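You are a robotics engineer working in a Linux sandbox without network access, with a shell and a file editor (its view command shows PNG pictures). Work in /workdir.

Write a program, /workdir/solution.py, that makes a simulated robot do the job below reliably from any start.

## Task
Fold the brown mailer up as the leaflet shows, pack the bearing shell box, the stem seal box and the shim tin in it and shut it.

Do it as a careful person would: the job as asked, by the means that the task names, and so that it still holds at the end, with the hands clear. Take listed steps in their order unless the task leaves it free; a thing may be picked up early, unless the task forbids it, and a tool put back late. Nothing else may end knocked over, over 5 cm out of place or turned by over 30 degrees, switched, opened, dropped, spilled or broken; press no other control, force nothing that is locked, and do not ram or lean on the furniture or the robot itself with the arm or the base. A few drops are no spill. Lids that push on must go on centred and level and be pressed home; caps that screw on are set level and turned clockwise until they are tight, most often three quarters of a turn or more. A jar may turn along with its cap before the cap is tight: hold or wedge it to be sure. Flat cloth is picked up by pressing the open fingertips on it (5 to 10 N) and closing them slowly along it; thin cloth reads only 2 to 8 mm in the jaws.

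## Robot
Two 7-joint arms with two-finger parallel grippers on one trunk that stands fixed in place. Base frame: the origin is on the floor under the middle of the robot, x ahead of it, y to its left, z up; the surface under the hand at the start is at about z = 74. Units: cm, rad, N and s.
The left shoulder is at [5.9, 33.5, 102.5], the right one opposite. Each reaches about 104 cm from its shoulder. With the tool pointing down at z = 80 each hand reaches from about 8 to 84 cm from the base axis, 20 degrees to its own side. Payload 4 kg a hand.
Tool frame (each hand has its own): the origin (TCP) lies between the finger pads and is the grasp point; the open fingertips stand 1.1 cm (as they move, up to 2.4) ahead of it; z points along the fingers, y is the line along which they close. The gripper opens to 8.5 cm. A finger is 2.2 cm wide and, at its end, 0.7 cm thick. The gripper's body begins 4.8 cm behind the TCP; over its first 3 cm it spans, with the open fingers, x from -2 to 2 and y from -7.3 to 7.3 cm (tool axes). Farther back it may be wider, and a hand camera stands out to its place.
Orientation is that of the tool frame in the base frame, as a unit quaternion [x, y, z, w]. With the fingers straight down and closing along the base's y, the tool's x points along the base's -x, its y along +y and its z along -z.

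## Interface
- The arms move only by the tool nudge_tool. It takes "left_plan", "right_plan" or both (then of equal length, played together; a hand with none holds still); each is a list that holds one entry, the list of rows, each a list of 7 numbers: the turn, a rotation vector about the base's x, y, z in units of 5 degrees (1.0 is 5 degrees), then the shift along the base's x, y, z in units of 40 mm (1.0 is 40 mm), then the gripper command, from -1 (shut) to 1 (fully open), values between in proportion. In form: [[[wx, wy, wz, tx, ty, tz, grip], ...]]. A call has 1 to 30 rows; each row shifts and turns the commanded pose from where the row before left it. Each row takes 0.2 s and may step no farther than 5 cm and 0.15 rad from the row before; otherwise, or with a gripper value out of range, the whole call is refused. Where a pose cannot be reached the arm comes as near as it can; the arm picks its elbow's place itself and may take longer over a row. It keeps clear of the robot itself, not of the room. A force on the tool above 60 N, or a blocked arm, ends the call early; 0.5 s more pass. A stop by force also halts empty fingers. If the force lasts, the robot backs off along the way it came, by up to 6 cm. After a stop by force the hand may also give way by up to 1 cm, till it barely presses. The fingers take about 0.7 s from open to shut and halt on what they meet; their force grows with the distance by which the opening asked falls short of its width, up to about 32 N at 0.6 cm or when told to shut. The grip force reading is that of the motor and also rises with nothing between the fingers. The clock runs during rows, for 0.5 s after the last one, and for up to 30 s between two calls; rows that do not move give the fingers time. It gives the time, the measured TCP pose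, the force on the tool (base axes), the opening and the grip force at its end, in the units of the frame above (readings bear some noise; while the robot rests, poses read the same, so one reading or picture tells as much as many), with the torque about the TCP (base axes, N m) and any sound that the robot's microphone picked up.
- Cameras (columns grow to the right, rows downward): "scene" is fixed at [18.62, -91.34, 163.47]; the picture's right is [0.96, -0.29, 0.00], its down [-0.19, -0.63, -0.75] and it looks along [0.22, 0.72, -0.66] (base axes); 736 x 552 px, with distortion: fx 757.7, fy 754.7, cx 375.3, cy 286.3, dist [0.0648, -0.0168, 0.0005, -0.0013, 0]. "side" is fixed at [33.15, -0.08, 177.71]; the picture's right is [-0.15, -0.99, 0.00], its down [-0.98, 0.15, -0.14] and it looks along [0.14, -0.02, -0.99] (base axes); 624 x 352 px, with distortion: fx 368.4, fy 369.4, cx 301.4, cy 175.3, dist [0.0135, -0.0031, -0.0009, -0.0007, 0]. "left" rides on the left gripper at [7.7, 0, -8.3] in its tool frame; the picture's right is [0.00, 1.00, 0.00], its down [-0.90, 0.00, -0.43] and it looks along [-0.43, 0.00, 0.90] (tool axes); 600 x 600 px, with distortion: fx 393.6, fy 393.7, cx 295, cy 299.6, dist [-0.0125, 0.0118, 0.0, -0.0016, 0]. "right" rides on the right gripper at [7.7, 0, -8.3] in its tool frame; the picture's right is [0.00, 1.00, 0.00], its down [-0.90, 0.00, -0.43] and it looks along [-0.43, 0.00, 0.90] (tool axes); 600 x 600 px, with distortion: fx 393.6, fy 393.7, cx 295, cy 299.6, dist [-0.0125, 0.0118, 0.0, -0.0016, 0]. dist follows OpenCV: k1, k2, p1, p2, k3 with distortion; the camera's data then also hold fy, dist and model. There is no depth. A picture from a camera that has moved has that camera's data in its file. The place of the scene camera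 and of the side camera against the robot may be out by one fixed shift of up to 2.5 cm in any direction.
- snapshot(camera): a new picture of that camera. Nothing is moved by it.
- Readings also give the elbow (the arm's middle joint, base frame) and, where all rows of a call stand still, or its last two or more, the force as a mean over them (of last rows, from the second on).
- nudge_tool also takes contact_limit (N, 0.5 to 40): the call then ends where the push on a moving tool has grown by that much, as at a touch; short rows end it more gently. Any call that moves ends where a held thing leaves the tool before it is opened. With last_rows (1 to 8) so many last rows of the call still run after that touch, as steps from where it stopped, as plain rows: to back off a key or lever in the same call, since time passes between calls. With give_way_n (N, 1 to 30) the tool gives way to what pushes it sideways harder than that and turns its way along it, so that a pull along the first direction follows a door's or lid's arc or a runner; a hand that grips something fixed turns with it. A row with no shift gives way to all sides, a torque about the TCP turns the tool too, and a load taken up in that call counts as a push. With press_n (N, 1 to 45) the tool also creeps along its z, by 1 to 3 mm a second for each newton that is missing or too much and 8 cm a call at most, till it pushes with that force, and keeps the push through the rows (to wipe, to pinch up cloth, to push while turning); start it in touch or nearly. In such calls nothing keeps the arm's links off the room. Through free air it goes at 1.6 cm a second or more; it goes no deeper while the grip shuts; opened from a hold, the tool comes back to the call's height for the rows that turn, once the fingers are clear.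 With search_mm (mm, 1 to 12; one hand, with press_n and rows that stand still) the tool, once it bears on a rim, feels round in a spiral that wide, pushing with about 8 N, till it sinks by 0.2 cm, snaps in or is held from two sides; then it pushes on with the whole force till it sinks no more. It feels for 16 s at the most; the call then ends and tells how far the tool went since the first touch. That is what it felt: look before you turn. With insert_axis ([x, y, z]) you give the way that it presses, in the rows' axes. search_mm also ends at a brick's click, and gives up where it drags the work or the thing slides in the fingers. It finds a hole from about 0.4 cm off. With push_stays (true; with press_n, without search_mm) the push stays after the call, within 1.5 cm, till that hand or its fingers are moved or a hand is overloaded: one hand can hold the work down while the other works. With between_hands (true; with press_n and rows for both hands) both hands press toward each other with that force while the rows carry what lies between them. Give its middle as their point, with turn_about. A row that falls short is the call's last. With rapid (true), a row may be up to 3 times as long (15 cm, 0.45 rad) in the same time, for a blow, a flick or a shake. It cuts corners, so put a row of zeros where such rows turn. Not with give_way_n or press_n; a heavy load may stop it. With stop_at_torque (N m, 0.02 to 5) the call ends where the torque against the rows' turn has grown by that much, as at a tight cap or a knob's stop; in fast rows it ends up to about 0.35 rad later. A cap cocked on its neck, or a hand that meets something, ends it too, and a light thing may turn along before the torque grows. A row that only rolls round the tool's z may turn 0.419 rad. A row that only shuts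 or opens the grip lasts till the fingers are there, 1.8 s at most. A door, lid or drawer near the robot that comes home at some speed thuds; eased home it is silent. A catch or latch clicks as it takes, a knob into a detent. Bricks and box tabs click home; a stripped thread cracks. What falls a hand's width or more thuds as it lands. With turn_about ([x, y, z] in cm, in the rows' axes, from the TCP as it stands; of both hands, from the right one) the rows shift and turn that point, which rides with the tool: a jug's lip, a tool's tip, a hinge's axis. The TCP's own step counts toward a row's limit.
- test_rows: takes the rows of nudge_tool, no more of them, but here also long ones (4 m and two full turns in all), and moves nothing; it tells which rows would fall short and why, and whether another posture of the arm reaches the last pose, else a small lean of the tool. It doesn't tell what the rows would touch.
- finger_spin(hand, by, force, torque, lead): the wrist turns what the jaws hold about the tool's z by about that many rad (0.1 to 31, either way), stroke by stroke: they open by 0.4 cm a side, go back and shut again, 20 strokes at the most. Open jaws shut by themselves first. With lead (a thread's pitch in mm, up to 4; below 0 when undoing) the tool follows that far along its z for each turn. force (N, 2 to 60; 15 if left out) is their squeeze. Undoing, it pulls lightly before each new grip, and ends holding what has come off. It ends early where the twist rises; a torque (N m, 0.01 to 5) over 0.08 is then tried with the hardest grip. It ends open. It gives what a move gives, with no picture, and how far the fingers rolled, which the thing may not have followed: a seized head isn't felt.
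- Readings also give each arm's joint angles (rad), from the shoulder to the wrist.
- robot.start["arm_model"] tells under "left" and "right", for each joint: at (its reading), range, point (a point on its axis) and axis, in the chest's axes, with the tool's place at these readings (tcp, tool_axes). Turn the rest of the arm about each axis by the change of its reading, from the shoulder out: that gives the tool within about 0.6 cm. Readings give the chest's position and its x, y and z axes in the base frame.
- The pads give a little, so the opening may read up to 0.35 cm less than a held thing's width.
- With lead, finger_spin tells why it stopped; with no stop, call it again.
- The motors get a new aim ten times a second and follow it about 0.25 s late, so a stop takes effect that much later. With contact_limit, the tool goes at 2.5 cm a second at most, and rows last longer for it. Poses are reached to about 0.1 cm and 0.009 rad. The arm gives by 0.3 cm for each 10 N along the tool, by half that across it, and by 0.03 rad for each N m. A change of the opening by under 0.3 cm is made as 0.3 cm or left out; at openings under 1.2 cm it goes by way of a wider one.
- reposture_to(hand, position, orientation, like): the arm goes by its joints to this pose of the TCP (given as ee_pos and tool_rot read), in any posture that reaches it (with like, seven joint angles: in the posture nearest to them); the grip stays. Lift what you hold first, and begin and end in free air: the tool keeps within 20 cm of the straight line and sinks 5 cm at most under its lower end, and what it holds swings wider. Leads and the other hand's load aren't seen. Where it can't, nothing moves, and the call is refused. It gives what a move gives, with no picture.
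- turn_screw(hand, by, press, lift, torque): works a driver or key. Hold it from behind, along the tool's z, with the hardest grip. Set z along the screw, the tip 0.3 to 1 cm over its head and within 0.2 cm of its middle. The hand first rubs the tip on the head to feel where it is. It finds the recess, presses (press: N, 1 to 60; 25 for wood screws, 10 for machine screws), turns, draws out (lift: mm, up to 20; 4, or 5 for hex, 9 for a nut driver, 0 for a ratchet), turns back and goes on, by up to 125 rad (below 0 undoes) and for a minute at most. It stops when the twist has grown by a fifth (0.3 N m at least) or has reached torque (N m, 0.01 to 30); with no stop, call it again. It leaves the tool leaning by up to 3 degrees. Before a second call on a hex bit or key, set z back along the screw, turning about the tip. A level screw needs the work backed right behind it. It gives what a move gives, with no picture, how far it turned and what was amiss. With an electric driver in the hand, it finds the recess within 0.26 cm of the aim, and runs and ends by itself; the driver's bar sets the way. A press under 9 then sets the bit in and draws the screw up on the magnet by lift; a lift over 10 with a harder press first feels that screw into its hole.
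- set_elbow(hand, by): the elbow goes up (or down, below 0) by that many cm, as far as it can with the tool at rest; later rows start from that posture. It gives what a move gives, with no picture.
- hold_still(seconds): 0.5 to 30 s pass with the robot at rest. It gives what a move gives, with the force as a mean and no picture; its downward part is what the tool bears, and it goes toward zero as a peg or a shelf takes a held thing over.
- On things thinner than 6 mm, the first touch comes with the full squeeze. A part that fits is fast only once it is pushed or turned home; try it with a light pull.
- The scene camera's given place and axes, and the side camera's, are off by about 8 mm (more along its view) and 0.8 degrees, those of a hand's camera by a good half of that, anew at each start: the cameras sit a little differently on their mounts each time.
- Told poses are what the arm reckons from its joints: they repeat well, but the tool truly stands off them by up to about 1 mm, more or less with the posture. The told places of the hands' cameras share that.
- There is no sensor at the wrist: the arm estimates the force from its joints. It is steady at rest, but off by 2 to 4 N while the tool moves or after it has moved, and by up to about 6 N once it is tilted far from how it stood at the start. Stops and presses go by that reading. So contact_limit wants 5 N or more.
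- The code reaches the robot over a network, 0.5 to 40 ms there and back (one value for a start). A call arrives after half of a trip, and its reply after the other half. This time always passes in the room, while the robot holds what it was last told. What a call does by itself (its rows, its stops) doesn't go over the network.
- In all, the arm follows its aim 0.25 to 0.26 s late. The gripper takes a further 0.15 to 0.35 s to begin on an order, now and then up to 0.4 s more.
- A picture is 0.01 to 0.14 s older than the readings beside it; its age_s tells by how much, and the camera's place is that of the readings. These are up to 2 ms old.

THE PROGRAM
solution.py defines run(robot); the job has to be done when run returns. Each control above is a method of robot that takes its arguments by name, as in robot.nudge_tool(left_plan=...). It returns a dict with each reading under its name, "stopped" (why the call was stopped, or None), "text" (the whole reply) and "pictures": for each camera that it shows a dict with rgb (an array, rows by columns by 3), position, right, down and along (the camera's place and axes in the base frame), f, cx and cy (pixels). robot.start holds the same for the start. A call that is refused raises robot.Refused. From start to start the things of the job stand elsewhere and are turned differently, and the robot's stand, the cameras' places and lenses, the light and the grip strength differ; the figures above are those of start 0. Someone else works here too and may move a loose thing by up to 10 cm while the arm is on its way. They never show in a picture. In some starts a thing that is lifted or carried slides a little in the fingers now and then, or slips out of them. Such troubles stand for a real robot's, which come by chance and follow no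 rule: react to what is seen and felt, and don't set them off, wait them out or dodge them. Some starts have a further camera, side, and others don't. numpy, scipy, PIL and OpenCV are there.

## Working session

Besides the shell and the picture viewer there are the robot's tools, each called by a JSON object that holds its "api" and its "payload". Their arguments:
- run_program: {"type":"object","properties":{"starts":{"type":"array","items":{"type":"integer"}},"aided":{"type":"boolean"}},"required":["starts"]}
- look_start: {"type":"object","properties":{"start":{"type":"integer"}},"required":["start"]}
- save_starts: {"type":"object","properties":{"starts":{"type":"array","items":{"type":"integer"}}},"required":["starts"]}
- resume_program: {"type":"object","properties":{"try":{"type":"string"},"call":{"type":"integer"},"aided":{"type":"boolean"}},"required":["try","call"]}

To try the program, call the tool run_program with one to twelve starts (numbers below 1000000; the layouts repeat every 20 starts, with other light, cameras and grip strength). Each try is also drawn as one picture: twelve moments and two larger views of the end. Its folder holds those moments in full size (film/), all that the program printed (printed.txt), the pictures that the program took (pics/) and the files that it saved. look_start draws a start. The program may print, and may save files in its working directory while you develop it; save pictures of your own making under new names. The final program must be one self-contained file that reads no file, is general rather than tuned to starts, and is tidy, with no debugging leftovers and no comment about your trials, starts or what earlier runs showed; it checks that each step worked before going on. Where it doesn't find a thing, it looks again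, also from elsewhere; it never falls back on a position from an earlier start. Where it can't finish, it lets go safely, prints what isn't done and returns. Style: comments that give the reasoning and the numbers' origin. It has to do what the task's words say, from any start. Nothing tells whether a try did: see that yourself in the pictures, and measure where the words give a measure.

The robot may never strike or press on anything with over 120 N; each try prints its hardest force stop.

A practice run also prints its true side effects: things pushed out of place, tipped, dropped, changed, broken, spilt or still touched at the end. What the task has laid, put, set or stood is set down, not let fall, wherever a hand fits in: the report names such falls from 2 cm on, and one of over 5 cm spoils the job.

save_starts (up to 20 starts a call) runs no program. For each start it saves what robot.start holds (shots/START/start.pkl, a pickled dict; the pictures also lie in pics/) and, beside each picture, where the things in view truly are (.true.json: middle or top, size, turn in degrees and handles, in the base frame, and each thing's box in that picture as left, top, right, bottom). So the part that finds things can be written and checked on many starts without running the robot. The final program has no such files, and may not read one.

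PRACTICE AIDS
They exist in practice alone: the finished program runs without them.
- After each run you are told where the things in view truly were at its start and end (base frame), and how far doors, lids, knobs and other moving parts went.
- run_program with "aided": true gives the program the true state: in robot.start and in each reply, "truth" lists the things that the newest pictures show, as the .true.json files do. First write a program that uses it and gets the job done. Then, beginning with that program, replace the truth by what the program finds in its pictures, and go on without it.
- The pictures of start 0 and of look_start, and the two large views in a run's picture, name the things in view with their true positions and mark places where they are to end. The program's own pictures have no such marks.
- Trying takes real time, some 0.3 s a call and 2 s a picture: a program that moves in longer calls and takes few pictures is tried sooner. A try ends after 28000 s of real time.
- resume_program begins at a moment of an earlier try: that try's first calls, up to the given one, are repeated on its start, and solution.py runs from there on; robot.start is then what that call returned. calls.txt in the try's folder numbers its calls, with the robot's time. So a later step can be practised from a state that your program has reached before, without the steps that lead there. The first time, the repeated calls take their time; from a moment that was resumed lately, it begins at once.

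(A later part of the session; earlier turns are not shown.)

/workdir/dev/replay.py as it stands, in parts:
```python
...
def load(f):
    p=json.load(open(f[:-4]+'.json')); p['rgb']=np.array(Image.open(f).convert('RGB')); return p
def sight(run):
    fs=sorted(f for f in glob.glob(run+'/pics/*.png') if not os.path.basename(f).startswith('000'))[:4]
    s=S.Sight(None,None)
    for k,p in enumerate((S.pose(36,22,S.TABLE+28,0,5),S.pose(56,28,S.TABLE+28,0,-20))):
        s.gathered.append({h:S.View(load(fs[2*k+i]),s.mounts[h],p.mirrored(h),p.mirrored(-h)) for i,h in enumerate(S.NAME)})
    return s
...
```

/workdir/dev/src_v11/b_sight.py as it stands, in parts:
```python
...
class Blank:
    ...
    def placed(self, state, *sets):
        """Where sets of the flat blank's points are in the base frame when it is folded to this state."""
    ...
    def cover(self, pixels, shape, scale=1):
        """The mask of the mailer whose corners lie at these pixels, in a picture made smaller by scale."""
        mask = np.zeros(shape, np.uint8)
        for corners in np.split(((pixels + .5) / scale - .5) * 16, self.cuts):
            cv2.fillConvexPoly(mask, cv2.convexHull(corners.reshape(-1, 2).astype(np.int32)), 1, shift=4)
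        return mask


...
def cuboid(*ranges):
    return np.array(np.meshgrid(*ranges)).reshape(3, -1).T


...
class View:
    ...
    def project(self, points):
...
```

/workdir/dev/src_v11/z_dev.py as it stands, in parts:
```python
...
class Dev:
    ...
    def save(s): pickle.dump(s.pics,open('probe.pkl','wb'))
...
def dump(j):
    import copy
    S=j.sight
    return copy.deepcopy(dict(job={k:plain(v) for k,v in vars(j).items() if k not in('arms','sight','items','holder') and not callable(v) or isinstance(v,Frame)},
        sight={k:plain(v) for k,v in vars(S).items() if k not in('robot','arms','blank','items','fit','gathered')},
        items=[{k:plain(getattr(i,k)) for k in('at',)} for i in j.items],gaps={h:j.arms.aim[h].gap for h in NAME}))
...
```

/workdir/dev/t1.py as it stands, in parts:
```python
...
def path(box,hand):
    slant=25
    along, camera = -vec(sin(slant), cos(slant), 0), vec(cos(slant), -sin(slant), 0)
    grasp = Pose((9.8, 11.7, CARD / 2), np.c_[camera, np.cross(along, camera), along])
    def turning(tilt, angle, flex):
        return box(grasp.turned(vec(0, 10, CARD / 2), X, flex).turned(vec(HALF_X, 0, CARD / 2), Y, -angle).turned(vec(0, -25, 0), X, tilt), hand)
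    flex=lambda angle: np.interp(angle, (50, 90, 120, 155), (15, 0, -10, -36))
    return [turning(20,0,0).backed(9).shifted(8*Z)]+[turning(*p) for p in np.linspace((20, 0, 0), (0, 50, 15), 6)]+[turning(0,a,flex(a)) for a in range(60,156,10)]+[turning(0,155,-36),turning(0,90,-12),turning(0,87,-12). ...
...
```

View /workdir/dev/a.png

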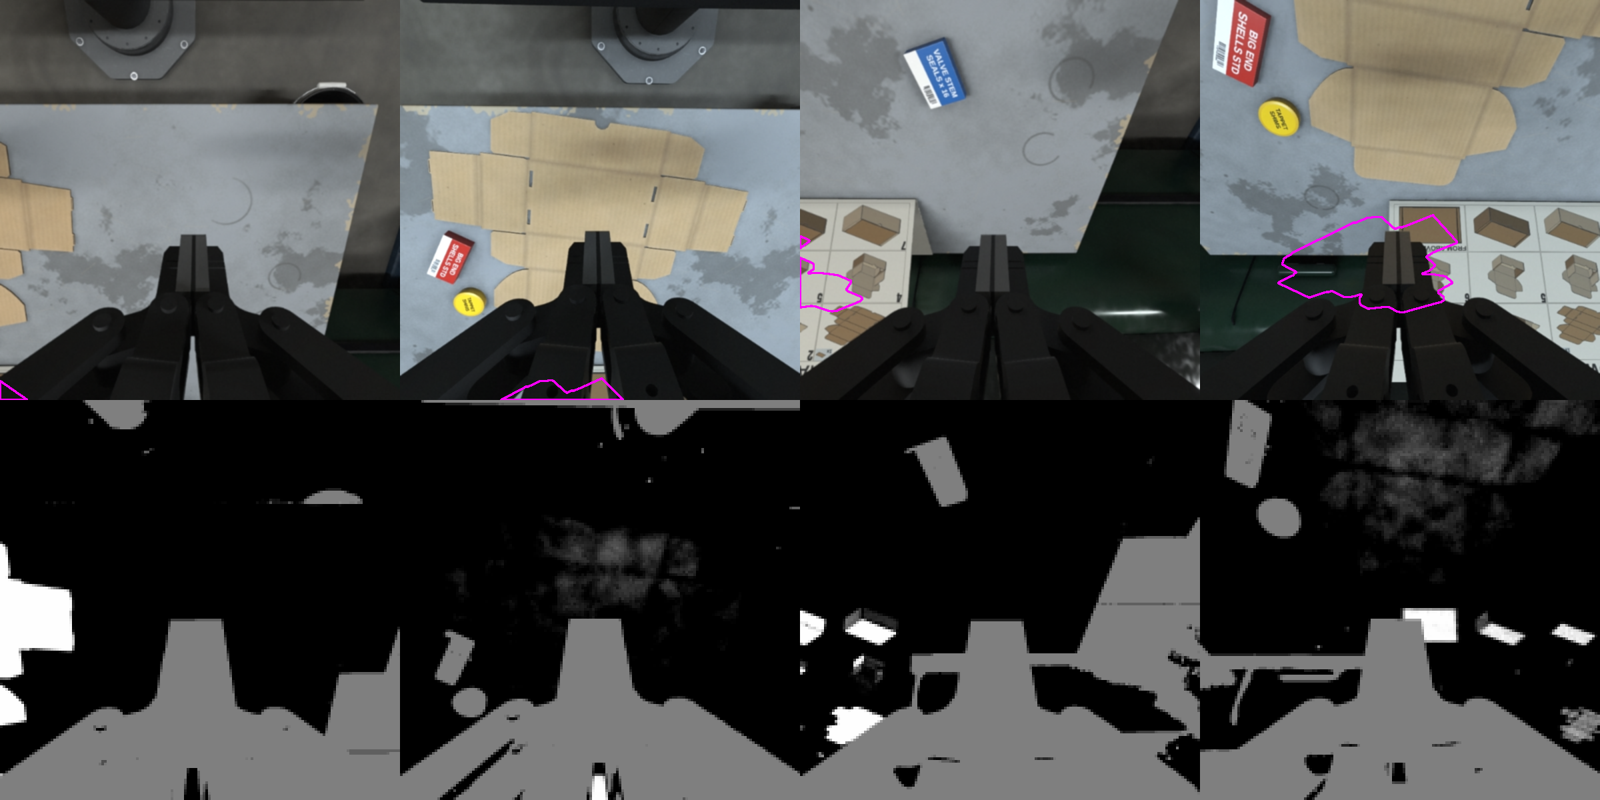

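```bash
cd /workdir; ls shots | wc -l; ls shots | tr '\n' ' '; echo; ls runs | wc -l; ls runs | sed 's/.*start//' | sort -n | uniq | tr '\n' ' '; echo; df -h /workdir | tail -1; nproc; ls shots/$(ls shots | head -1) shots/$(ls shots | head -1)/pics; head -c 900 shots/$(ls shots | head -1)/pics/000_left.true.json
```

```text
20
0 1 10 11 12 13 14 15 16 17 18 19 2 3 4 5 6 7 8 9 
196
0 1 3 8 10 13 21 23 24 30 32 35 36 38 41 43 44 46 50 52 55 56 58 61 67 69 70 73 78 100 101 102 103 104 105 106 107 108 109 110 111 112 113 114 115 116 117 118 119 121 122 124 125 128 131 134 136 137 139 143 146 147 152 158 163 166 167 169 172 173 175 178 180 182 184 185 187 188 189 191 193 200 201 204 210 212 218 300 301 302 303 304 305 306 307 308 309 310 311 312 313 314 315 316 317 318 319 
/dev/vda        252G   11G   71G  14% /
2
shots/0:
pics
start.pkl

shots/0/pics:
000_left.json
000_left.png
000_left.true.json
000_right.json
000_right.png
000_right.true.json
000_scene.json
000_scene.png
000_scene.true.json
000_side.json
000_side.png
000_side.true.json
{"time_s": 0.0, "things": [{"name": "brown mailer", "centre": [40.8, 1.9, 74.1], "size": [20.6, 12.3, 0.3], "yaw": -105.0, "tilt": 0, "foot_top_z": [74.0, 74.3], "box": [-17, -12, 243, 179]}, {"name": "bearing shell box", "centre": [54.2, -35.5, 74.8], "size": [8.5, 4.6, 1.7], "yaw": 176.0, "tilt": 0, "foot_top_z": [74.0, 75.7]}, {"name": "brown mailer inside", "top": [41.2, 1.8, 74.3], "size": [16.2, 9.6], "yaw": -105.0}, {"name": "stem seal box", "centre": [51.6, 41.5, 74.8], "size": [7.0, 5.0, 1.7], "yaw": 164.0, "tilt": 0, "foot_top_z": [74.0, 75.7], "box": [497, 159, 592, 247]}, {"name": "shim tin", "centre": [65.1, -21.5, 74.8], "size": [5.3, 5.3, 1.6], "yaw": -136.0, "tilt": 0, "foot_top_z": [74.0, 75.6]}, {"name": "brown mailer left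 wall top", "centre": [45.2, 18.9, 74.1], "moves": "turns", "axis": [0.97, -0.25, 0.0], "pivot": [45.1, 18.6, 74.1], "now": 0.0, "shut_open": [90.0, 0
```

```bash
cd /workdir; cat > dev/wset.py <<'E'
import sys,json,glob,os,pickle,numpy as np,cv2
sys.argv=sys.argv[:1]; sys.path.insert(0,'dev')
from replay import S,load
out={}
for run in sorted(glob.glob('runs/*_start*')):
    n=int(run.split('start')[1])
    fs=sorted(f for f in glob.glob(run+'/pics/*.png') if not os.path.basename(f).startswith('000'))[:8]
    if len(fs)<4: continue
    ps=[np.array(json.load(open(f[:-4]+'.json'))['position']) for f in fs[:4]]
    if max(np.linalg.norm(p-q) for p,q in zip(ps,[(29.2,22,113.2),(29.2,-22,113.2),(45.1,28,109.3),(45.1,-28,109.3)]))>1.5: continue
    t=[x for f in glob.glob('shots/%d/pics/*.true.json'%(n%20)) for x in json.load(open(f))['things'] if x['name']=='brown mailer'][0]
    out[n]=(run,fs,(t['centre'][0],t['centre'][1],t['yaw']+90))
pickle.dump(out,open('dev/wset.pkl','wb')); print(len(out),sorted(out))
E
python3 dev/wset.py
cat > dev/wstat.py <<'E'
import sys,json,glob,os,pickle,numpy as np,cv2
sys.argv=sys.argv[:1]; sys.path.insert(0,'dev')
from replay import S,load,sight
W=pickle.load(open('dev/wset.pkl','rb')); R={}
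np.set_printoptions(precision=2,suppress=True,linewidth=200)
rows=[]
for n,(run,fs,t) in sorted(W.items()):
    s=sight(run); st=np.r_[t,np.zeros(len(s.angles))]
    for h in S.NAME:
        card,table=[],[]
        for pair in s.gathered:
            v=pair[h]; c,=s.blank.placed(st,s.blank.corners); m=s.blank.cover(v.project(c),(600,600))
            near=cv2.dilate(m,np.ones((25,25))); inner=cv2.erode(m,np.ones((25,25)))
            tab=np.zeros((600,600),np.uint8); cv2.fillConvexPoly(tab,cv2.convexHull(v.project(S.cuboid((t[0]-6,t[0]+25),(-45,45),(74,))).astype(np.int32)),1)
            card.append(v.rgb[:330][inner[:330]>0]); table.append(v.rgb[:330][((tab>0)&(near==0))[:330]])
        card,table=np.vstack(card),np.vstack(table)
        w=np.median(table,0); c=np.median(card,0) if len(card)>500 else w*np.nan
        pixels=np.vstack([pair[h].rgb[:340:4,::4].reshape(-1,3) for pair in s.gathered])
        grey=(pixels[:,1]>np.percentile(pixels[:,1],45))&(abs(np.log(pixels[:,0]/pixels[:,2]))<.33); old=np.median(pixels[grey],0)
        lr=lambda p:np.log(p[0]/p[2])
        rows.append((n,h,lr(w),np.log(w[1]**2/w[0]/w[2]),w[1],lr(c)-lr(w),c[1]/w[1],lr(old)-lr(w),old[1]/w[1],len(card)/(len(card)+len(table))))
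        R[n,h]=w,c
rows=np.array(rows); pickle.dump(R,open('dev/wtrue.pkl','wb'))
print('cols: start hand cast(R/B) tint G contrast cardG olderr oldG cardshare')
print(np.nanpercentile(rows,[0,2,10,50,90,98,100],axis=0))
print(rows[np.argsort(rows[:,2])[:10]]); print(rows[np.argsort(np.nan_to_num(rows[:,5],nan=9))[:10]]); print(rows[np.argsort(-abs(rows[:,7]))[:8]])
E
python3 dev/wstat.py
```

```text
74 [41, 43, 44, 46, 50, 52, 55, 56, 58, 61, 67, 69, 70, 73, 78, 100, 121, 122, 124, 125, 128, 131, 134, 136, 137, 139, 143, 146, 147, 152, 158, 163, 166, 167, 169, 172, 173, 175, 178, 180, 182, 184, 185, 187, 188, 189, 191, 193, 200, 201, 204, 210, 212, 218, 300, 301, 302, 303, 304, 305, 306, 307, 308, 309, 310, 311, 312, 313, 314, 315, 316, 317, 318, 319]
cols: start hand cast(R/B) tint G contrast cardG olderr oldG cardshare
[[ 41.    -1.    -0.23  -0.06 106.31   0.32   0.93  -0.13   0.97   0.03]
 [ 43.    -1.    -0.09  -0.02 108.74   0.38   0.97  -0.06   0.98   0.03]
 [ 56.    -1.    -0.02  -0.02 119.41   0.43   1.    -0.02   1.     0.17]
 [174.     0.     0.08   0.02 139.83   0.45   1.08  -0.     1.03   0.45]
 [312.     1.     0.16   0.05 165.02   0.47   1.17   0.01   1.09   0.69]
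 [318.     1.     0.22   0.09 177.16   0.48   1.25   0.03   1.12   0.78]
 [319.     1.     0.29   0.16 196.01   0.49   1.29   0.18   1.16   0.78]]
[[314.    -1.    -0.23   0.16 142.9    0.45   1.09   0.1    1.04   0.52]
 [158.    -1.    -0.16   0.08 127.93   0.46   1.07   0.12   1.08   0.57]
 [312.    -1.    -0.15   0.03 149.37   0.44   1.     0.18   1.04   0.78]
 [305.     1.    -0.09   0.03 149.68   0.44   1.09   0.01   1.02   0.36]
 [301.     1.    -0.08   0.01 196.01   0.43   1.04   0.01   0.99   0.29]
 [201.     1.    -0.08   0.03 139.01   0.46   1.13   0.01   0.98   0.29]
 [ 55.     1.    -0.08   0.02 145.05   0.46   1.04   0.01   1.     0.38]
 [316.     1.    -0.07   0.04 177.12   0.45   1.14   0.01   1.03   0.63]
 [312.     1.    -0.07   0.01 147.58   0.45   1.08   0.     1.02   0.03]
 [306.     1.    -0.07   0.01 139.75   0.46   1.15   0.01   1.04   0.52]]
[[ 41.    -1.     0.22   0.06 119.03   0.32   1.03  -0.13   1.02   0.64]
 [201.    -1.     0.09   0.09 146.4    0.37   1.07  -0.08   1.     0.64]
 [301.    -1.     0.03   0.03 151.6    0.37   1.04  -0.06   1.01   0.64]
 [121.    -1.     0.15   0.04 143.78   0.38   1.09  -0.07   1.     0.64]
 [ 61.    -1.     0.1   -0.02 152.99   0.4    1.02  -0.05   0.99   0.64]
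 [311.    -1.     0.28   0.08 129.86   0.41   0.98  -0.06   1.03   0.67]
 [175.    -1.     0.1    0.   160.83   0.41   1.18  -0.03   1.07   0.46]
 [316.    -1.     0.17   0.05 152.44   0.41   1.08  -0.01   1.01   0.23]
 [ 55.    -1.     0.03  -0.01 145.27   0.42   1.14  -0.03   1.03   0.46]
 [313.    -1.     0.13   0.05 191.72   0.42   1.12  -0.02   1.03   0.31]]
[[312.    -1.    -0.15   0.03 149.37   0.44   1.     0.18   1.04   0.78]
 [ 41.    -1.     0.22   0.06 119.03   0.32   1.03  -0.13   1.02   0.64]
 [158.    -1.    -0.16   0.08 127.93   0.46   1.07   0.12   1.08   0.57]
 [314.    -1.    -0.23   0.16 142.9    0.45   1.09   0.1    1.04   0.52]
 [201.    -1.     0.09   0.09 146.4    0.37   1.07  -0.08   1.     0.64]
 [121.    -1.     0.15   0.04 143.78   0.38   1.09  -0.07   1.     0.64]
 [301.    -1.     0.03   0.03 151.6    0.37   1.04  -0.06   1.01   0.64]
 [311.    -1.     0.28   0.08 129.86   0.41   0.98  -0.06   1.03   0.67]]
```

```bash
cd /workdir; cat > dev/wtry.py <<'E'
import sys,json,glob,os,pickle,numpy as np,cv2
sys.argv=sys.argv[:1]; sys.path.insert(0,'dev')
from replay import S,load,sight
W=pickle.load(open('dev/wset.pkl','rb')); R=pickle.load(open('dev/wtrue.pkl','rb'))
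np.set_printoptions(precision=2,suppress=True,linewidth=200)
P={}
for n,(run,fs,t) in sorted(W.items()):
    s=sight(run)
    for h in S.NAME: P[n,h]=np.vstack([pair[h].rgb[:340:4,::4].reshape(-1,3) for pair in s.gathered])
pickle.dump(P,open('dev/wpix.pkl','wb'))
import matplotlib; matplotlib.use('Agg'); import matplotlib.pyplot as plt
fig,ax=plt.subplots(3,4,figsize=(16,9))
for a,k in zip(ax.flat,[(312,-1),(312,1),(314,-1),(158,-1),(41,-1),(201,-1),(311,-1),(311,1),(301,1),(310,-1),(310,1),(313,-1)]):
    p=P[k]; a.hist2d(np.log(p[:,0]/p[:,2]),p[:,1],bins=(100,60),range=((-.5,1),(0,255)),norm=matplotlib.colors.LogNorm()); a.set_title(str(k))
plt.tight_layout(); plt.savefig('dev/a.png',dpi=90)
E
python3 dev/wtry.py
```

```text
Traceback (most recent call last):
  File "/workdir/dev/wtry.py", line 11, in <module>
    import matplotlib; matplotlib.use('Agg'); import matplotlib.pyplot as plt
    ^^^^^^^^^^^^^^^^^
ModuleNotFoundError: No module named 'matplotlib'
```

{"api": "save_starts", "payload": {"starts": [500,501,502,503,504,505,506,507,508,509,510,511,512,513,514,515,516,517,518,519]}}

```text
shots/500: start.pkl, pics/000_scene.true.json, pics/000_right.true.json, pics/000_left.true.json, pics/000_side.true.json
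shots/501: start.pkl, pics/000_scene.true.json, pics/000_right.true.json, pics/000_left.true.json, pics/000_side.true.json
shots/502: start.pkl, pics/000_scene.true.json, pics/000_right.true.json, pics/000_left.true.json, pics/000_side.true.json
shots/503: start.pkl, pics/000_scene.true.json, pics/000_right.true.json, pics/000_left.true.json, pics/000_side.true.json
shots/504: start.pkl, pics/000_scene.true.json, pics/000_right.true.json, pics/000_left.true.json, pics/000_side.true.json
shots/505: start.pkl, pics/000_scene.true.json, pics/000_right.true.json, pics/000_left.true.json, pics/000_side.true.json
shots/506: start.pkl, pics/000_scene.true.json, pics/000_right.true.json, pics/000_left.true.json, pics/000_side.true.json
shots/507: start.pkl, pics/000_scene.true.json, pics/000_right.true.json, pics/000_left.true.json, pics/000_side.true.json
shots/508: start.pkl, pics/000_scene.true.json, pics/000_right.true.json, pics/000_left.true.json, pics/000_side.true.json
shots/509: start.pkl, pics/000_scene.true.json, pics/000_right.true.json, pics/000_left.true.json, pics/000_side.true.json
shots/510: start.pkl, pics/000_scene.true.json, pics/000_right.true.json, pics/000_left.true.json, pics/000_side.true.json
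shots/511: start.pkl, pics/000_scene.true.json, pics/000_right.true.json, pics/000_left.true.json, pics/000_side.true.json
shots/512: start.pkl, pics/000_scene.true.json, pics/000_right.true.json, pics/000_left.true.json, pics/000_side.true.json
shots/513: start.pkl, pics/000_scene.true.json, pics/000_right.true.json, pics/000_left.true.json, pics/000_side.true.json
shots/514: start.pkl, pics/000_scene.true.json, pics/000_right.true.json, pics/000_left.true.json, pics/000_side.true.json
shots/515: start.pkl, pics/000_scene.true.json, pics/000_right.true.json, pics/000_left.true.json, pics/000_side.true.json
shots/516: start.pkl, pics/000_scene.true.json, pics/000_right.true.json, pics/000_left.true.json, pics/000_side.true.json
shots/517: start.pkl, pics/000_scene.true.json, pics/000_right.true.json, pics/000_left.true.json, pics/000_side.true.json
shots/518: start.pkl, pics/000_scene.true.json, pics/000_right.true.json, pics/000_left.true.json, pics/000_side.true.json
shots/519: start.pkl, pics/000_scene.true.json, pics/000_right.true.json, pics/000_left.true.json, pics/000_side.true.json
```

```bash
cd /workdir; cat > dev/wplot.py <<'E'
import pickle,numpy as np,cv2
P=pickle.load(open('dev/wpix.pkl','rb'))
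ims=[]
for k in [(312,-1),(312,1),(314,-1),(158,-1),(41,-1),(201,-1),(311,-1),(311,1),(301,1),(310,-1),(310,1),(313,-1)]:
    p=P[k]; h,_,_=np.histogram2d(p[:,1],np.log(p[:,0]/p[:,2]),bins=(64,100),range=((0,256),(-.5,1)))
    im=cv2.applyColorMap((np.log1p(h[::-1])/np.log1p(h.max())*255).astype(np.uint8),cv2.COLORMAP_INFERNO); im=cv2.resize(im,(400,256),interpolation=cv2.INTER_NEAREST)
    for t in (0,.5): x=int((t+.5)/1.5*400); im[:,x]=(0,255,0)
    cv2.putText(im,str(k),(5,15),0,.5,(255,255,255)); ims.append(im)
cv2.imwrite('dev/a.png',np.vstack([np.hstack(ims[i:i+4]) for i in (0,4,8)]))
E
python3 dev/wplot.py
```

```text
(no output)
```

View /workdir/dev/a.png

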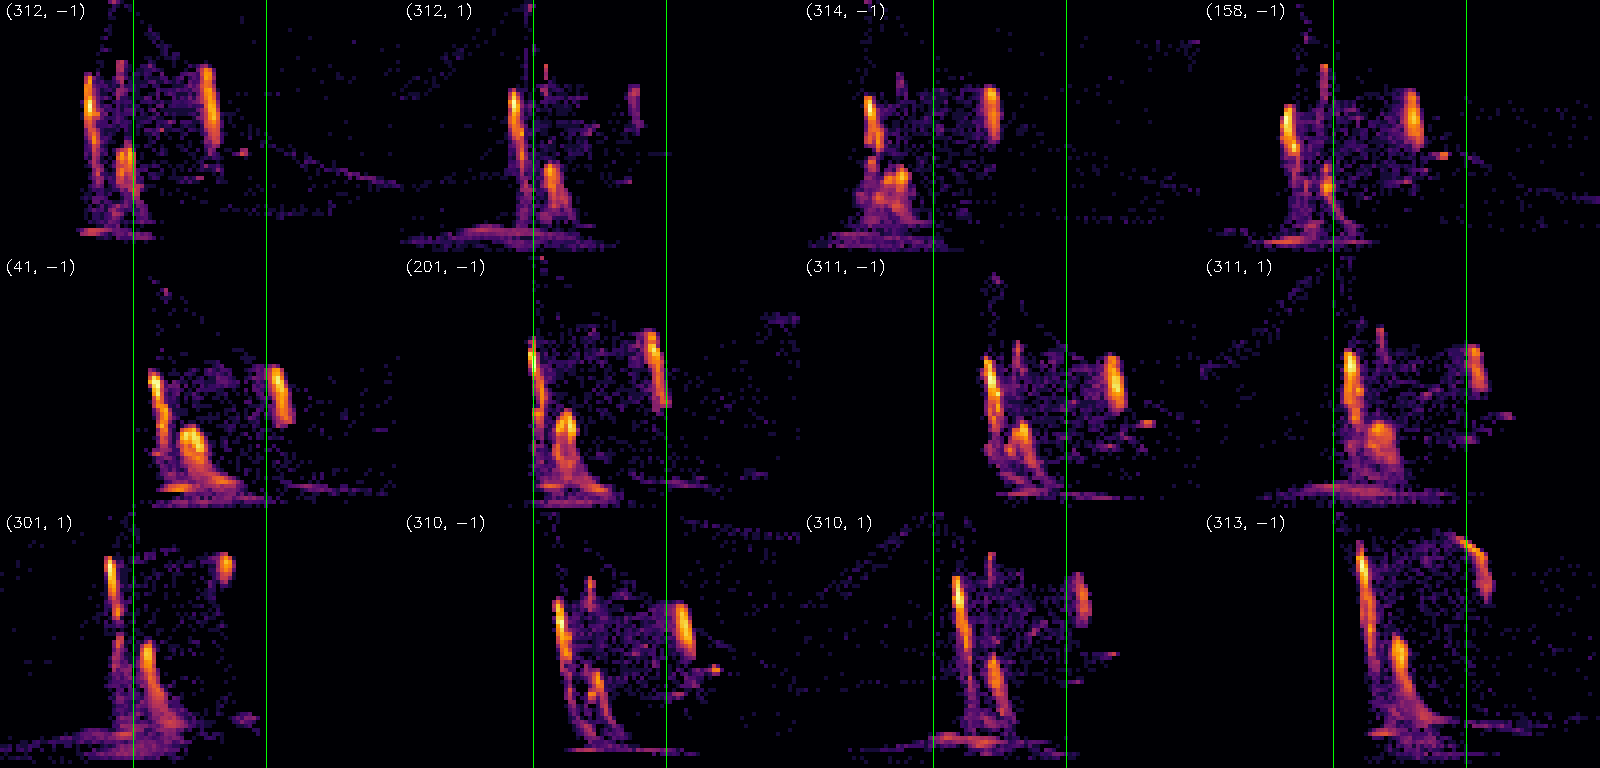

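{"api": "save_starts", "payload": {"starts": [520,521,522,523,524,525,526,527,528,529,530,531,532,533,534,535,536,537,538,539]}}

```text
shots/520: start.pkl, pics/000_scene.true.json, pics/000_right.true.json, pics/000_left.true.json, pics/000_side.true.json
shots/521: start.pkl, pics/000_scene.true.json, pics/000_right.true.json, pics/000_left.true.json, pics/000_side.true.json
shots/522: start.pkl, pics/000_scene.true.json, pics/000_right.true.json, pics/000_left.true.json, pics/000_side.true.json
shots/523: start.pkl, pics/000_scene.true.json, pics/000_right.true.json, pics/000_left.true.json, pics/000_side.true.json
shots/524: start.pkl, pics/000_scene.true.json, pics/000_right.true.json, pics/000_left.true.json, pics/000_side.true.json
shots/525: start.pkl, pics/000_scene.true.json, pics/000_right.true.json, pics/000_left.true.json, pics/000_side.true.json
shots/526: start.pkl, pics/000_scene.true.json, pics/000_right.true.json, pics/000_left.true.json, pics/000_side.true.json
shots/527: start.pkl, pics/000_scene.true.json, pics/000_right.true.json, pics/000_left.true.json, pics/000_side.true.json
shots/528: start.pkl, pics/000_scene.true.json, pics/000_right.true.json, pics/000_left.true.json, pics/000_side.true.json
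shots/529: start.pkl, pics/000_scene.true.json, pics/000_right.true.json, pics/000_left.true.json, pics/000_side.true.json
shots/530: start.pkl, pics/000_scene.true.json, pics/000_right.true.json, pics/000_left.true.json, pics/000_side.true.json
shots/531: start.pkl, pics/000_scene.true.json, pics/000_right.true.json, pics/000_left.true.json, pics/000_side.true.json
shots/532: start.pkl, pics/000_scene.true.json, pics/000_right.true.json, pics/000_left.true.json, pics/000_side.true.json
shots/533: start.pkl, pics/000_scene.true.json, pics/000_right.true.json, pics/000_left.true.json, pics/000_side.true.json
shots/534: start.pkl, pics/000_scene.true.json, pics/000_right.true.json, pics/000_left.true.json, pics/000_side.true.json
shots/535: start.pkl, pics/000_scene.true.json, pics/000_right.true.json, pics/000_left.true.json, pics/000_side.true.json
shots/536: start.pkl, pics/000_scene.true.json, pics/000_right.true.json, pics/000_left.true.json, pics/000_side.true.json
shots/537: start.pkl, pics/000_scene.true.json, pics/000_right.true.json, pics/000_left.true.json, pics/000_side.true.json
shots/538: start.pkl, pics/000_scene.true.json, pics/000_right.true.json, pics/000_left.true.json, pics/000_side.true.json
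shots/539: start.pkl, pics/000_scene.true.json, pics/000_right.true.json, pics/000_left.true.json, pics/000_side.true.json
```

{"api": "save_starts", "payload": {"starts": [540,541,542,543,544,545,546,547,548,549,550,551,552,553,554,555,556,557,558,559]}}

```text
shots/540: start.pkl, pics/000_scene.true.json, pics/000_right.true.json, pics/000_left.true.json, pics/000_side.true.json
shots/541: start.pkl, pics/000_scene.true.json, pics/000_right.true.json, pics/000_left.true.json, pics/000_side.true.json
shots/542: start.pkl, pics/000_scene.true.json, pics/000_right.true.json, pics/000_left.true.json, pics/000_side.true.json
shots/543: start.pkl, pics/000_scene.true.json, pics/000_right.true.json, pics/000_left.true.json, pics/000_side.true.json
shots/544: start.pkl, pics/000_scene.true.json, pics/000_right.true.json, pics/000_left.true.json, pics/000_side.true.json
shots/545: start.pkl, pics/000_scene.true.json, pics/000_right.true.json, pics/000_left.true.json, pics/000_side.true.json
shots/546: start.pkl, pics/000_scene.true.json, pics/000_right.true.json, pics/000_left.true.json, pics/000_side.true.json
shots/547: start.pkl, pics/000_scene.true.json, pics/000_right.true.json, pics/000_left.true.json, pics/000_side.true.json
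shots/548: start.pkl, pics/000_scene.true.json, pics/000_right.true.json, pics/000_left.true.json, pics/000_side.true.json
shots/549: start.pkl, pics/000_scene.true.json, pics/000_right.true.json, pics/000_left.true.json, pics/000_side.true.json
shots/550: start.pkl, pics/000_scene.true.json, pics/000_right.true.json, pics/000_left.true.json, pics/000_side.true.json
shots/551: start.pkl, pics/000_scene.true.json, pics/000_right.true.json, pics/000_left.true.json, pics/000_side.true.json
shots/552: start.pkl, pics/000_scene.true.json, pics/000_right.true.json, pics/000_left.true.json, pics/000_side.true.json
shots/553: start.pkl, pics/000_scene.true.json, pics/000_right.true.json, pics/000_left.true.json, pics/000_side.true.json
shots/554: start.pkl, pics/000_scene.true.json, pics/000_right.true.json, pics/000_left.true.json, pics/000_side.true.json
shots/555: start.pkl, pics/000_scene.true.json, pics/000_right.true.json, pics/000_left.true.json, pics/000_side.true.json
shots/556: start.pkl, pics/000_scene.true.json, pics/000_right.true.json, pics/000_left.true.json, pics/000_side.true.json
shots/557: start.pkl, pics/000_scene.true.json, pics/000_right.true.json, pics/000_left.true.json, pics/000_side.true.json
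shots/558: start.pkl, pics/000_scene.true.json, pics/000_right.true.json, pics/000_left.true.json, pics/000_side.true.json
shots/559: start.pkl, pics/000_scene.true.json, pics/000_right.true.json, pics/000_left.true.json, pics/000_side.true.json
```

{"api": "save_starts", "payload": {"starts": [560,561,562,563,564,565,566,567,568,569,570,571,572,573,574,575,576,577,578,579]}}

```text
shots/560: start.pkl, pics/000_scene.true.json, pics/000_right.true.json, pics/000_left.true.json, pics/000_side.true.json
shots/561: start.pkl, pics/000_scene.true.json, pics/000_right.true.json, pics/000_left.true.json, pics/000_side.true.json
shots/562: start.pkl, pics/000_scene.true.json, pics/000_right.true.json, pics/000_left.true.json, pics/000_side.true.json
shots/563: start.pkl, pics/000_scene.true.json, pics/000_right.true.json, pics/000_left.true.json, pics/000_side.true.json
shots/564: start.pkl, pics/000_scene.true.json, pics/000_right.true.json, pics/000_left.true.json, pics/000_side.true.json
shots/565: start.pkl, pics/000_scene.true.json, pics/000_right.true.json, pics/000_left.true.json, pics/000_side.true.json
shots/566: start.pkl, pics/000_scene.true.json, pics/000_right.true.json, pics/000_left.true.json, pics/000_side.true.json
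shots/567: start.pkl, pics/000_scene.true.json, pics/000_right.true.json, pics/000_left.true.json, pics/000_side.true.json
shots/568: start.pkl, pics/000_scene.true.json, pics/000_right.true.json, pics/000_left.true.json, pics/000_side.true.json
shots/569: start.pkl, pics/000_scene.true.json, pics/000_right.true.json, pics/000_left.true.json, pics/000_side.true.json
shots/570: start.pkl, pics/000_scene.true.json, pics/000_right.true.json, pics/000_left.true.json, pics/000_side.true.json
shots/571: start.pkl, pics/000_scene.true.json, pics/000_right.true.json, pics/000_left.true.json, pics/000_side.true.json
shots/572: start.pkl, pics/000_scene.true.json, pics/000_right.true.json, pics/000_left.true.json, pics/000_side.true.json
shots/573: start.pkl, pics/000_scene.true.json, pics/000_right.true.json, pics/000_left.true.json, pics/000_side.true.json
shots/574: start.pkl, pics/000_scene.true.json, pics/000_right.true.json, pics/000_left.true.json, pics/000_side.true.json
shots/575: start.pkl, pics/000_scene.true.json, pics/000_right.true.json, pics/000_left.true.json, pics/000_side.true.json
shots/576: start.pkl, pics/000_scene.true.json, pics/000_right.true.json, pics/000_left.true.json, pics/000_side.true.json
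shots/577: start.pkl, pics/000_scene.true.json, pics/000_right.true.json, pics/000_left.true.json, pics/000_side.true.json
shots/578: start.pkl, pics/000_scene.true.json, pics/000_right.true.json, pics/000_left.true.json, pics/000_side.true.json
shots/579: start.pkl, pics/000_scene.true.json, pics/000_right.true.json, pics/000_left.true.json, pics/000_side.true.json
```

{"api": "save_starts", "payload": {"starts": [580,581,582,583,584,585,586,587,588,589,590,591,592,593,594,595,596,597,598,599]}}

```text
shots/580: start.pkl, pics/000_scene.true.json, pics/000_right.true.json, pics/000_left.true.json, pics/000_side.true.json
shots/581: start.pkl, pics/000_scene.true.json, pics/000_right.true.json, pics/000_left.true.json, pics/000_side.true.json
shots/582: start.pkl, pics/000_scene.true.json, pics/000_right.true.json, pics/000_left.true.json, pics/000_side.true.json
shots/583: start.pkl, pics/000_scene.true.json, pics/000_right.true.json, pics/000_left.true.json, pics/000_side.true.json
shots/584: start.pkl, pics/000_scene.true.json, pics/000_right.true.json, pics/000_left.true.json, pics/000_side.true.json
shots/585: start.pkl, pics/000_scene.true.json, pics/000_right.true.json, pics/000_left.true.json, pics/000_side.true.json
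shots/586: start.pkl, pics/000_scene.true.json, pics/000_right.true.json, pics/000_left.true.json, pics/000_side.true.json
shots/587: start.pkl, pics/000_scene.true.json, pics/000_right.true.json, pics/000_left.true.json, pics/000_side.true.json
shots/588: start.pkl, pics/000_scene.true.json, pics/000_right.true.json, pics/000_left.true.json, pics/000_side.true.json
shots/589: start.pkl, pics/000_scene.true.json, pics/000_right.true.json, pics/000_left.true.json, pics/000_side.true.json
shots/590: start.pkl, pics/000_scene.true.json, pics/000_right.true.json, pics/000_left.true.json, pics/000_side.true.json
shots/591: start.pkl, pics/000_scene.true.json, pics/000_right.true.json, pics/000_left.true.json, pics/000_side.true.json
shots/592: start.pkl, pics/000_scene.true.json, pics/000_right.true.json, pics/000_left.true.json, pics/000_side.true.json
shots/593: start.pkl, pics/000_scene.true.json, pics/000_right.true.json, pics/000_left.true.json, pics/000_side.true.json
shots/594: start.pkl, pics/000_scene.true.json, pics/000_right.true.json, pics/000_left.true.json, pics/000_side.true.json
shots/595: start.pkl, pics/000_scene.true.json, pics/000_right.true.json, pics/000_left.true.json, pics/000_side.true.json
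shots/596: start.pkl, pics/000_scene.true.json, pics/000_right.true.json, pics/000_left.true.json, pics/000_side.true.json
shots/597: start.pkl, pics/000_scene.true.json, pics/000_right.true.json, pics/000_left.true.json, pics/000_side.true.json
shots/598: start.pkl, pics/000_scene.true.json, pics/000_right.true.json, pics/000_left.true.json, pics/000_side.true.json
shots/599: start.pkl, pics/000_scene.true.json, pics/000_right.true.json, pics/000_left.true.json, pics/000_side.true.json
```

```bash
cd /workdir; cat > dev/cams.py <<'E'
import glob,pickle,json,numpy as np,cv2
from PIL import Image
np.set_printoptions(precision=2,suppress=True,linewidth=200)
def white(p):
    p=p[p[:,1]>.6*np.percentile(p[:,1],90)]; t=np.log(p[:,0]/p[:,2])
    return np.median(p[abs(t-np.percentile(t,12))<.06],0)
rows=[]
for d in sorted(glob.glob('shots/*'),key=lambda s:int(s[6:])):
    for i,c in enumerate(('left','right')):
        raw=np.array(Image.open(d+'/pics/000_%s.png'%c).convert('RGB')).astype(np.float32); im=cv2.GaussianBlur(raw,(0,0),.8)+4
        p=im[:400:2,::2].reshape(-1,3); w=white(p); lg=np.log(p/w); t=lg[:,0]-lg[:,2]
        card=(t>.25)&(t<.6)&(lg[:,1]>-.3)&(abs(lg[:,0]-lg[:,1]-.18)<.15)
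        tab=(abs(np.log(im[...,0]/im[...,2]*w[2]/w[0]))<.06)&(im[...,1]>.8*w[1]); tab[400:]=0
        noise=1.48*np.median(abs((raw-cv2.GaussianBlur(raw,(0,0),1.5))[...,1][tab]))
        if card.sum()<1500: rows.append((int(d[6:]),i,np.log(w[0]/w[2]),np.log(w[1]**2/w[0]/w[2]),w[1],*[np.nan]*4,noise)); continue
        rows.append((int(d[6:]),i,np.log(w[0]/w[2]),np.log(w[1]**2/w[0]/w[2]),w[1],np.median(t[card]),np.percentile(t[card],10),np.median(p[card,0]),(p[card,0]>254).mean(),noise))
rows=np.array(rows); print('start cam cast tint G tan tan10 cardR clipped noise')
print(np.nanpercentile(rows,[0,2,10,50,90,98,100],axis=0))
for col,s in ((2,1),(2,-1),(4,1),(4,-1),(6,1),(8,-1),(9,-1)): print(col,s); print(rows[np.argsort(np.nan_to_num(s*rows[:,col],nan=999))[:5]])
P=pickle.load(open('dev/wpix.pkl','rb')); e=[]
for k,p in P.items():
    w=white(p); lg=np.log(p/w); t=lg[:,0]-lg[:,2]; card=(t>.25)&(t<.6)&(lg[:,1]>-.3)
    g=(p[:,1]>np.percentile(p[:,1],45))&(abs(t)<.25); old=np.median(p[g],0)
    b=p[p[:,1]>.6*np.percentile(p[:,1],90)]; share=(abs(np.log(b[:,0]/b[:,2]*w[2]/w[0]))<.06).mean()
    e.append((*k,np.median(t[card]),*np.log(w/old),share))
e=np.array(e); print(np.percentile(e,[0,2,10,50,90,98,100],axis=0))
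E
python3 dev/cams.py
```

```text
start cam cast tint G tan tan10 cardR clipped noise
[[  0.     0.    -0.15  -0.05  99.1    0.38   0.32 125.58   0.     0.8 ]
 [  2.     0.    -0.09  -0.04 110.07   0.43   0.38 142.32   0.     0.87]
 [ 11.9    0.    -0.02  -0.02 121.07   0.44   0.41 161.9    0.     0.95]
 [539.5    0.5    0.06   0.01 136.19   0.46   0.43 182.31   0.     1.39]
 [587.1    1.     0.13   0.05 162.19   0.47   0.44 210.88   0.     2.2 ]
 [597.     1.     0.19   0.06 179.74   0.47   0.45 228.39   0.01   2.45]
 [599.     1.     0.36   0.09 218.74   0.48   0.46 258.53   0.87   2.73]]
2 1
[[560.     1.    -0.15   0.09 131.05   0.47   0.45 151.41   0.     1.31]
 [511.     1.    -0.13   0.01 116.     0.47   0.45 134.19   0.     1.26]
 [549.     1.    -0.12   0.09 141.4    0.45   0.43 158.26   0.     2.02]
 [514.     1.    -0.11  -0.01 172.3    0.44   0.42 215.03   0.     1.63]
 [530.     0.    -0.1    0.03 154.31   0.45   0.43 167.85   0.     2.05]]
2 -1
[[555.     0.     0.36  -0.03 133.81   0.47   0.44 202.74   0.     2.15]
 [ 14.     0.     0.23   0.01 121.23   0.45   0.43 179.91   0.     1.71]
 [ 12.     0.     0.22  -0.05 128.99   0.46   0.44 185.71   0.     0.94]
 [516.     0.     0.2    0.06 131.62   0.46   0.44 174.56   0.     1.05]
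 [571.     0.     0.19   0.01 128.67   0.46   0.44 190.19   0.     2.15]]
4 1
[[507.     1.    -0.01   0.05  99.1    0.48   0.46 125.58   0.     0.93]
 [556.     1.     0.02   0.04 105.54   0.46   0.39 139.42   0.     1.19]
 [519.     1.     0.07   0.05 107.31   0.47   0.45 140.75   0.     0.83]
 [ 10.     1.     0.06   0.05 107.5    0.47   0.38 136.85   0.     1.47]
 [533.     1.     0.05   0.02 109.34   0.46   0.44 142.76   0.     1.02]]
4 -1
[[547.     1.     0.13   0.04 218.74   0.38   0.32 258.53   0.87   1.54]
 [534.     1.     0.11   0.06 200.66   0.43   0.36 254.78   0.53   2.73]
 [517.     1.     0.05   0.04 188.5    0.45   0.41 226.52   0.01   1.46]
 [548.     0.     0.11  -0.03 187.91   0.42   0.4  256.5    0.63   1.59]
 [514.     0.    -0.01  -0.03 181.83   0.43   0.41 226.86   0.     1.  ]]
6 1
[[547.     1.     0.13   0.04 218.74   0.38   0.32 258.53   0.87   1.54]
 [534.     1.     0.11   0.06 200.66   0.43   0.36 254.78   0.53   2.73]
 [530.     1.     0.01   0.01 119.9    0.46   0.37 155.95   0.     0.99]
 [510.     1.     0.08  -0.   143.25   0.45   0.38 193.57   0.     2.45]
 [ 10.     1.     0.06   0.05 107.5    0.47   0.38 136.85   0.     1.47]]
8 -1
[[547.     1.     0.13   0.04 218.74   0.38   0.32 258.53   0.87   1.54]
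 [548.     0.     0.11  -0.03 187.91   0.42   0.4  256.5    0.63   1.59]
 [534.     1.     0.11   0.06 200.66   0.43   0.36 254.78   0.53   2.73]
 [584.     1.     0.03  -0.02 142.79   0.45   0.42 178.43   0.01   1.9 ]
 [517.     1.     0.05   0.04 188.5    0.45   0.41 226.52   0.01   1.46]]
9 -1
[[534.     1.     0.11   0.06 200.66   0.43   0.36 254.78   0.53   2.73]
 [565.     0.     0.02   0.01 123.8    0.46   0.44 169.9    0.     2.54]
 [585.     0.     0.14  -0.01 136.32   0.45   0.43 195.93   0.     2.51]
 [581.     1.     0.06   0.02 159.06   0.44   0.42 207.45   0.     2.5 ]
 [534.     0.     0.04   0.03 170.13   0.44   0.41 210.78   0.     2.46]]
[[ 41.    -1.     0.42  -0.09  -0.09  -0.09   0.43]
 [ 43.    -1.     0.43  -0.06  -0.07  -0.06   0.44]
 [ 56.    -1.     0.44  -0.05  -0.05  -0.04   0.48]
 [174.     0.     0.46  -0.02  -0.02  -0.02   0.65]
 [312.     1.     0.46  -0.01  -0.    -0.     0.8 ]
 [318.     1.     0.47  -0.     0.     0.     0.89]
 [319.     1.     0.47   0.     0.     0.     0.92]]
```

```bash
cd /workdir; python3 - <<'E'
from PIL import Image, ImageDraw
fs=['547/pics/000_right','547/pics/000_left','534/pics/000_right','548/pics/000_left','555/pics/000_left','507/pics/000_right']
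W=Image.new('RGB',(3*500,2*500))
for i,f in enumerate(fs):
    im=Image.open('shots/'+f+'.png').convert('RGB').resize((500,500))
    ImageDraw.Draw(im).text((5,5),f,fill=(255,0,0))
    W.paste(im,((i%3)*500,(i//3)*500))
W.save('dev/a.png')
E
grep -n '#D\| D\.' src/b_sight.py src/c_job.py src/a_motion.py | cut -c1-170
```

```text
src/b_sight.py:254:        self.rims, self.miss = rims, miss  #D
src/b_sight.py:327:        self.shares = shares  #D
src/b_sight.py:398:        self.share = share  #D
src/b_sight.py:399:        D.seen(self, fit.views, share, 'calibrate', {})
src/b_sight.py:423:            print('  POOR %.2f' % share)  #D
src/b_sight.py:428:        self.share, self.fit = share, fit  #D
src/b_sight.py:429:        D.seen(self, fit.views, share, 'follow', expected, state)
src/b_sight.py:454:        D.spotted(self, views, item, item.at if found else None)
src/b_sight.py:466:        print('  alike %.2f' % (np.nansum(np.minimum(before, now)) / np.nansum(np.maximum(before, now))))  #D
src/c_job.py:207:        print('plan', marks, self.goal.origin, self.back_hand, min(options)[0])  #D
src/c_job.py:236:                print('  picked', item.name, arms.gap(hand))  #D
src/c_job.py:253:            print('  set', arms.aim[hand].tip - hold.at(at).tip, arms.gap(hand))  #D
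src/c_job.py:285:        print('park', item.name, at, '->', x, y, self.room_at(item, vec(x, y, TABLE)))  #D
src/c_job.py:332:        print('  in box', item.name, self.box.local(item.at.origin)[:2], item.at.yaw - self.box.yaw)  #D
src/c_job.py:455:        print('hook', stretch(hand, hook))  #D
src/c_job.py:489:        D.show('held', self.box)
src/c_job.py:525:        D.show('held', box)
src/c_job.py:557:            D.show('deep', box)
src/c_job.py:593:        D.show('hold', self.box)
src/c_job.py:646:            D.show('up', self.box)
src/c_job.py:648:            D.show('on', self.box)
src/c_job.py:651:        D.show('158', self.box)
src/c_job.py:669:        D.show('%.2f' % arms.gap(hand), self.box)
src/c_job.py:675:            D.show('palm %.2f %.1f %s' % (arms.gap(hand), low, self.box.local(arms.measured(hand).tip)), self.box)
src/c_job.py:681:            D.show('shut %.2f %s' % (arms.gap(hand), self.box.local(arms.measured(hand).tip)), self.box)
src/c_job.py:728:        D.show('deep', box)
src/c_job.py:768:        D.show('caught', box)
src/c_job.py:775:            D.show('%d g%.2f/%.2f' % (leg[-1][0], arms.gap(hand), arms.aim[hand].gap), box)
src/c_job.py:784:        D.show('held', box)
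src/c_job.py:837:        D.mark(what)
src/a_motion.py:217:            done = min(done, D.chunk)  #D
src/a_motion.py:230:            D.step(self, plans)  #D
```

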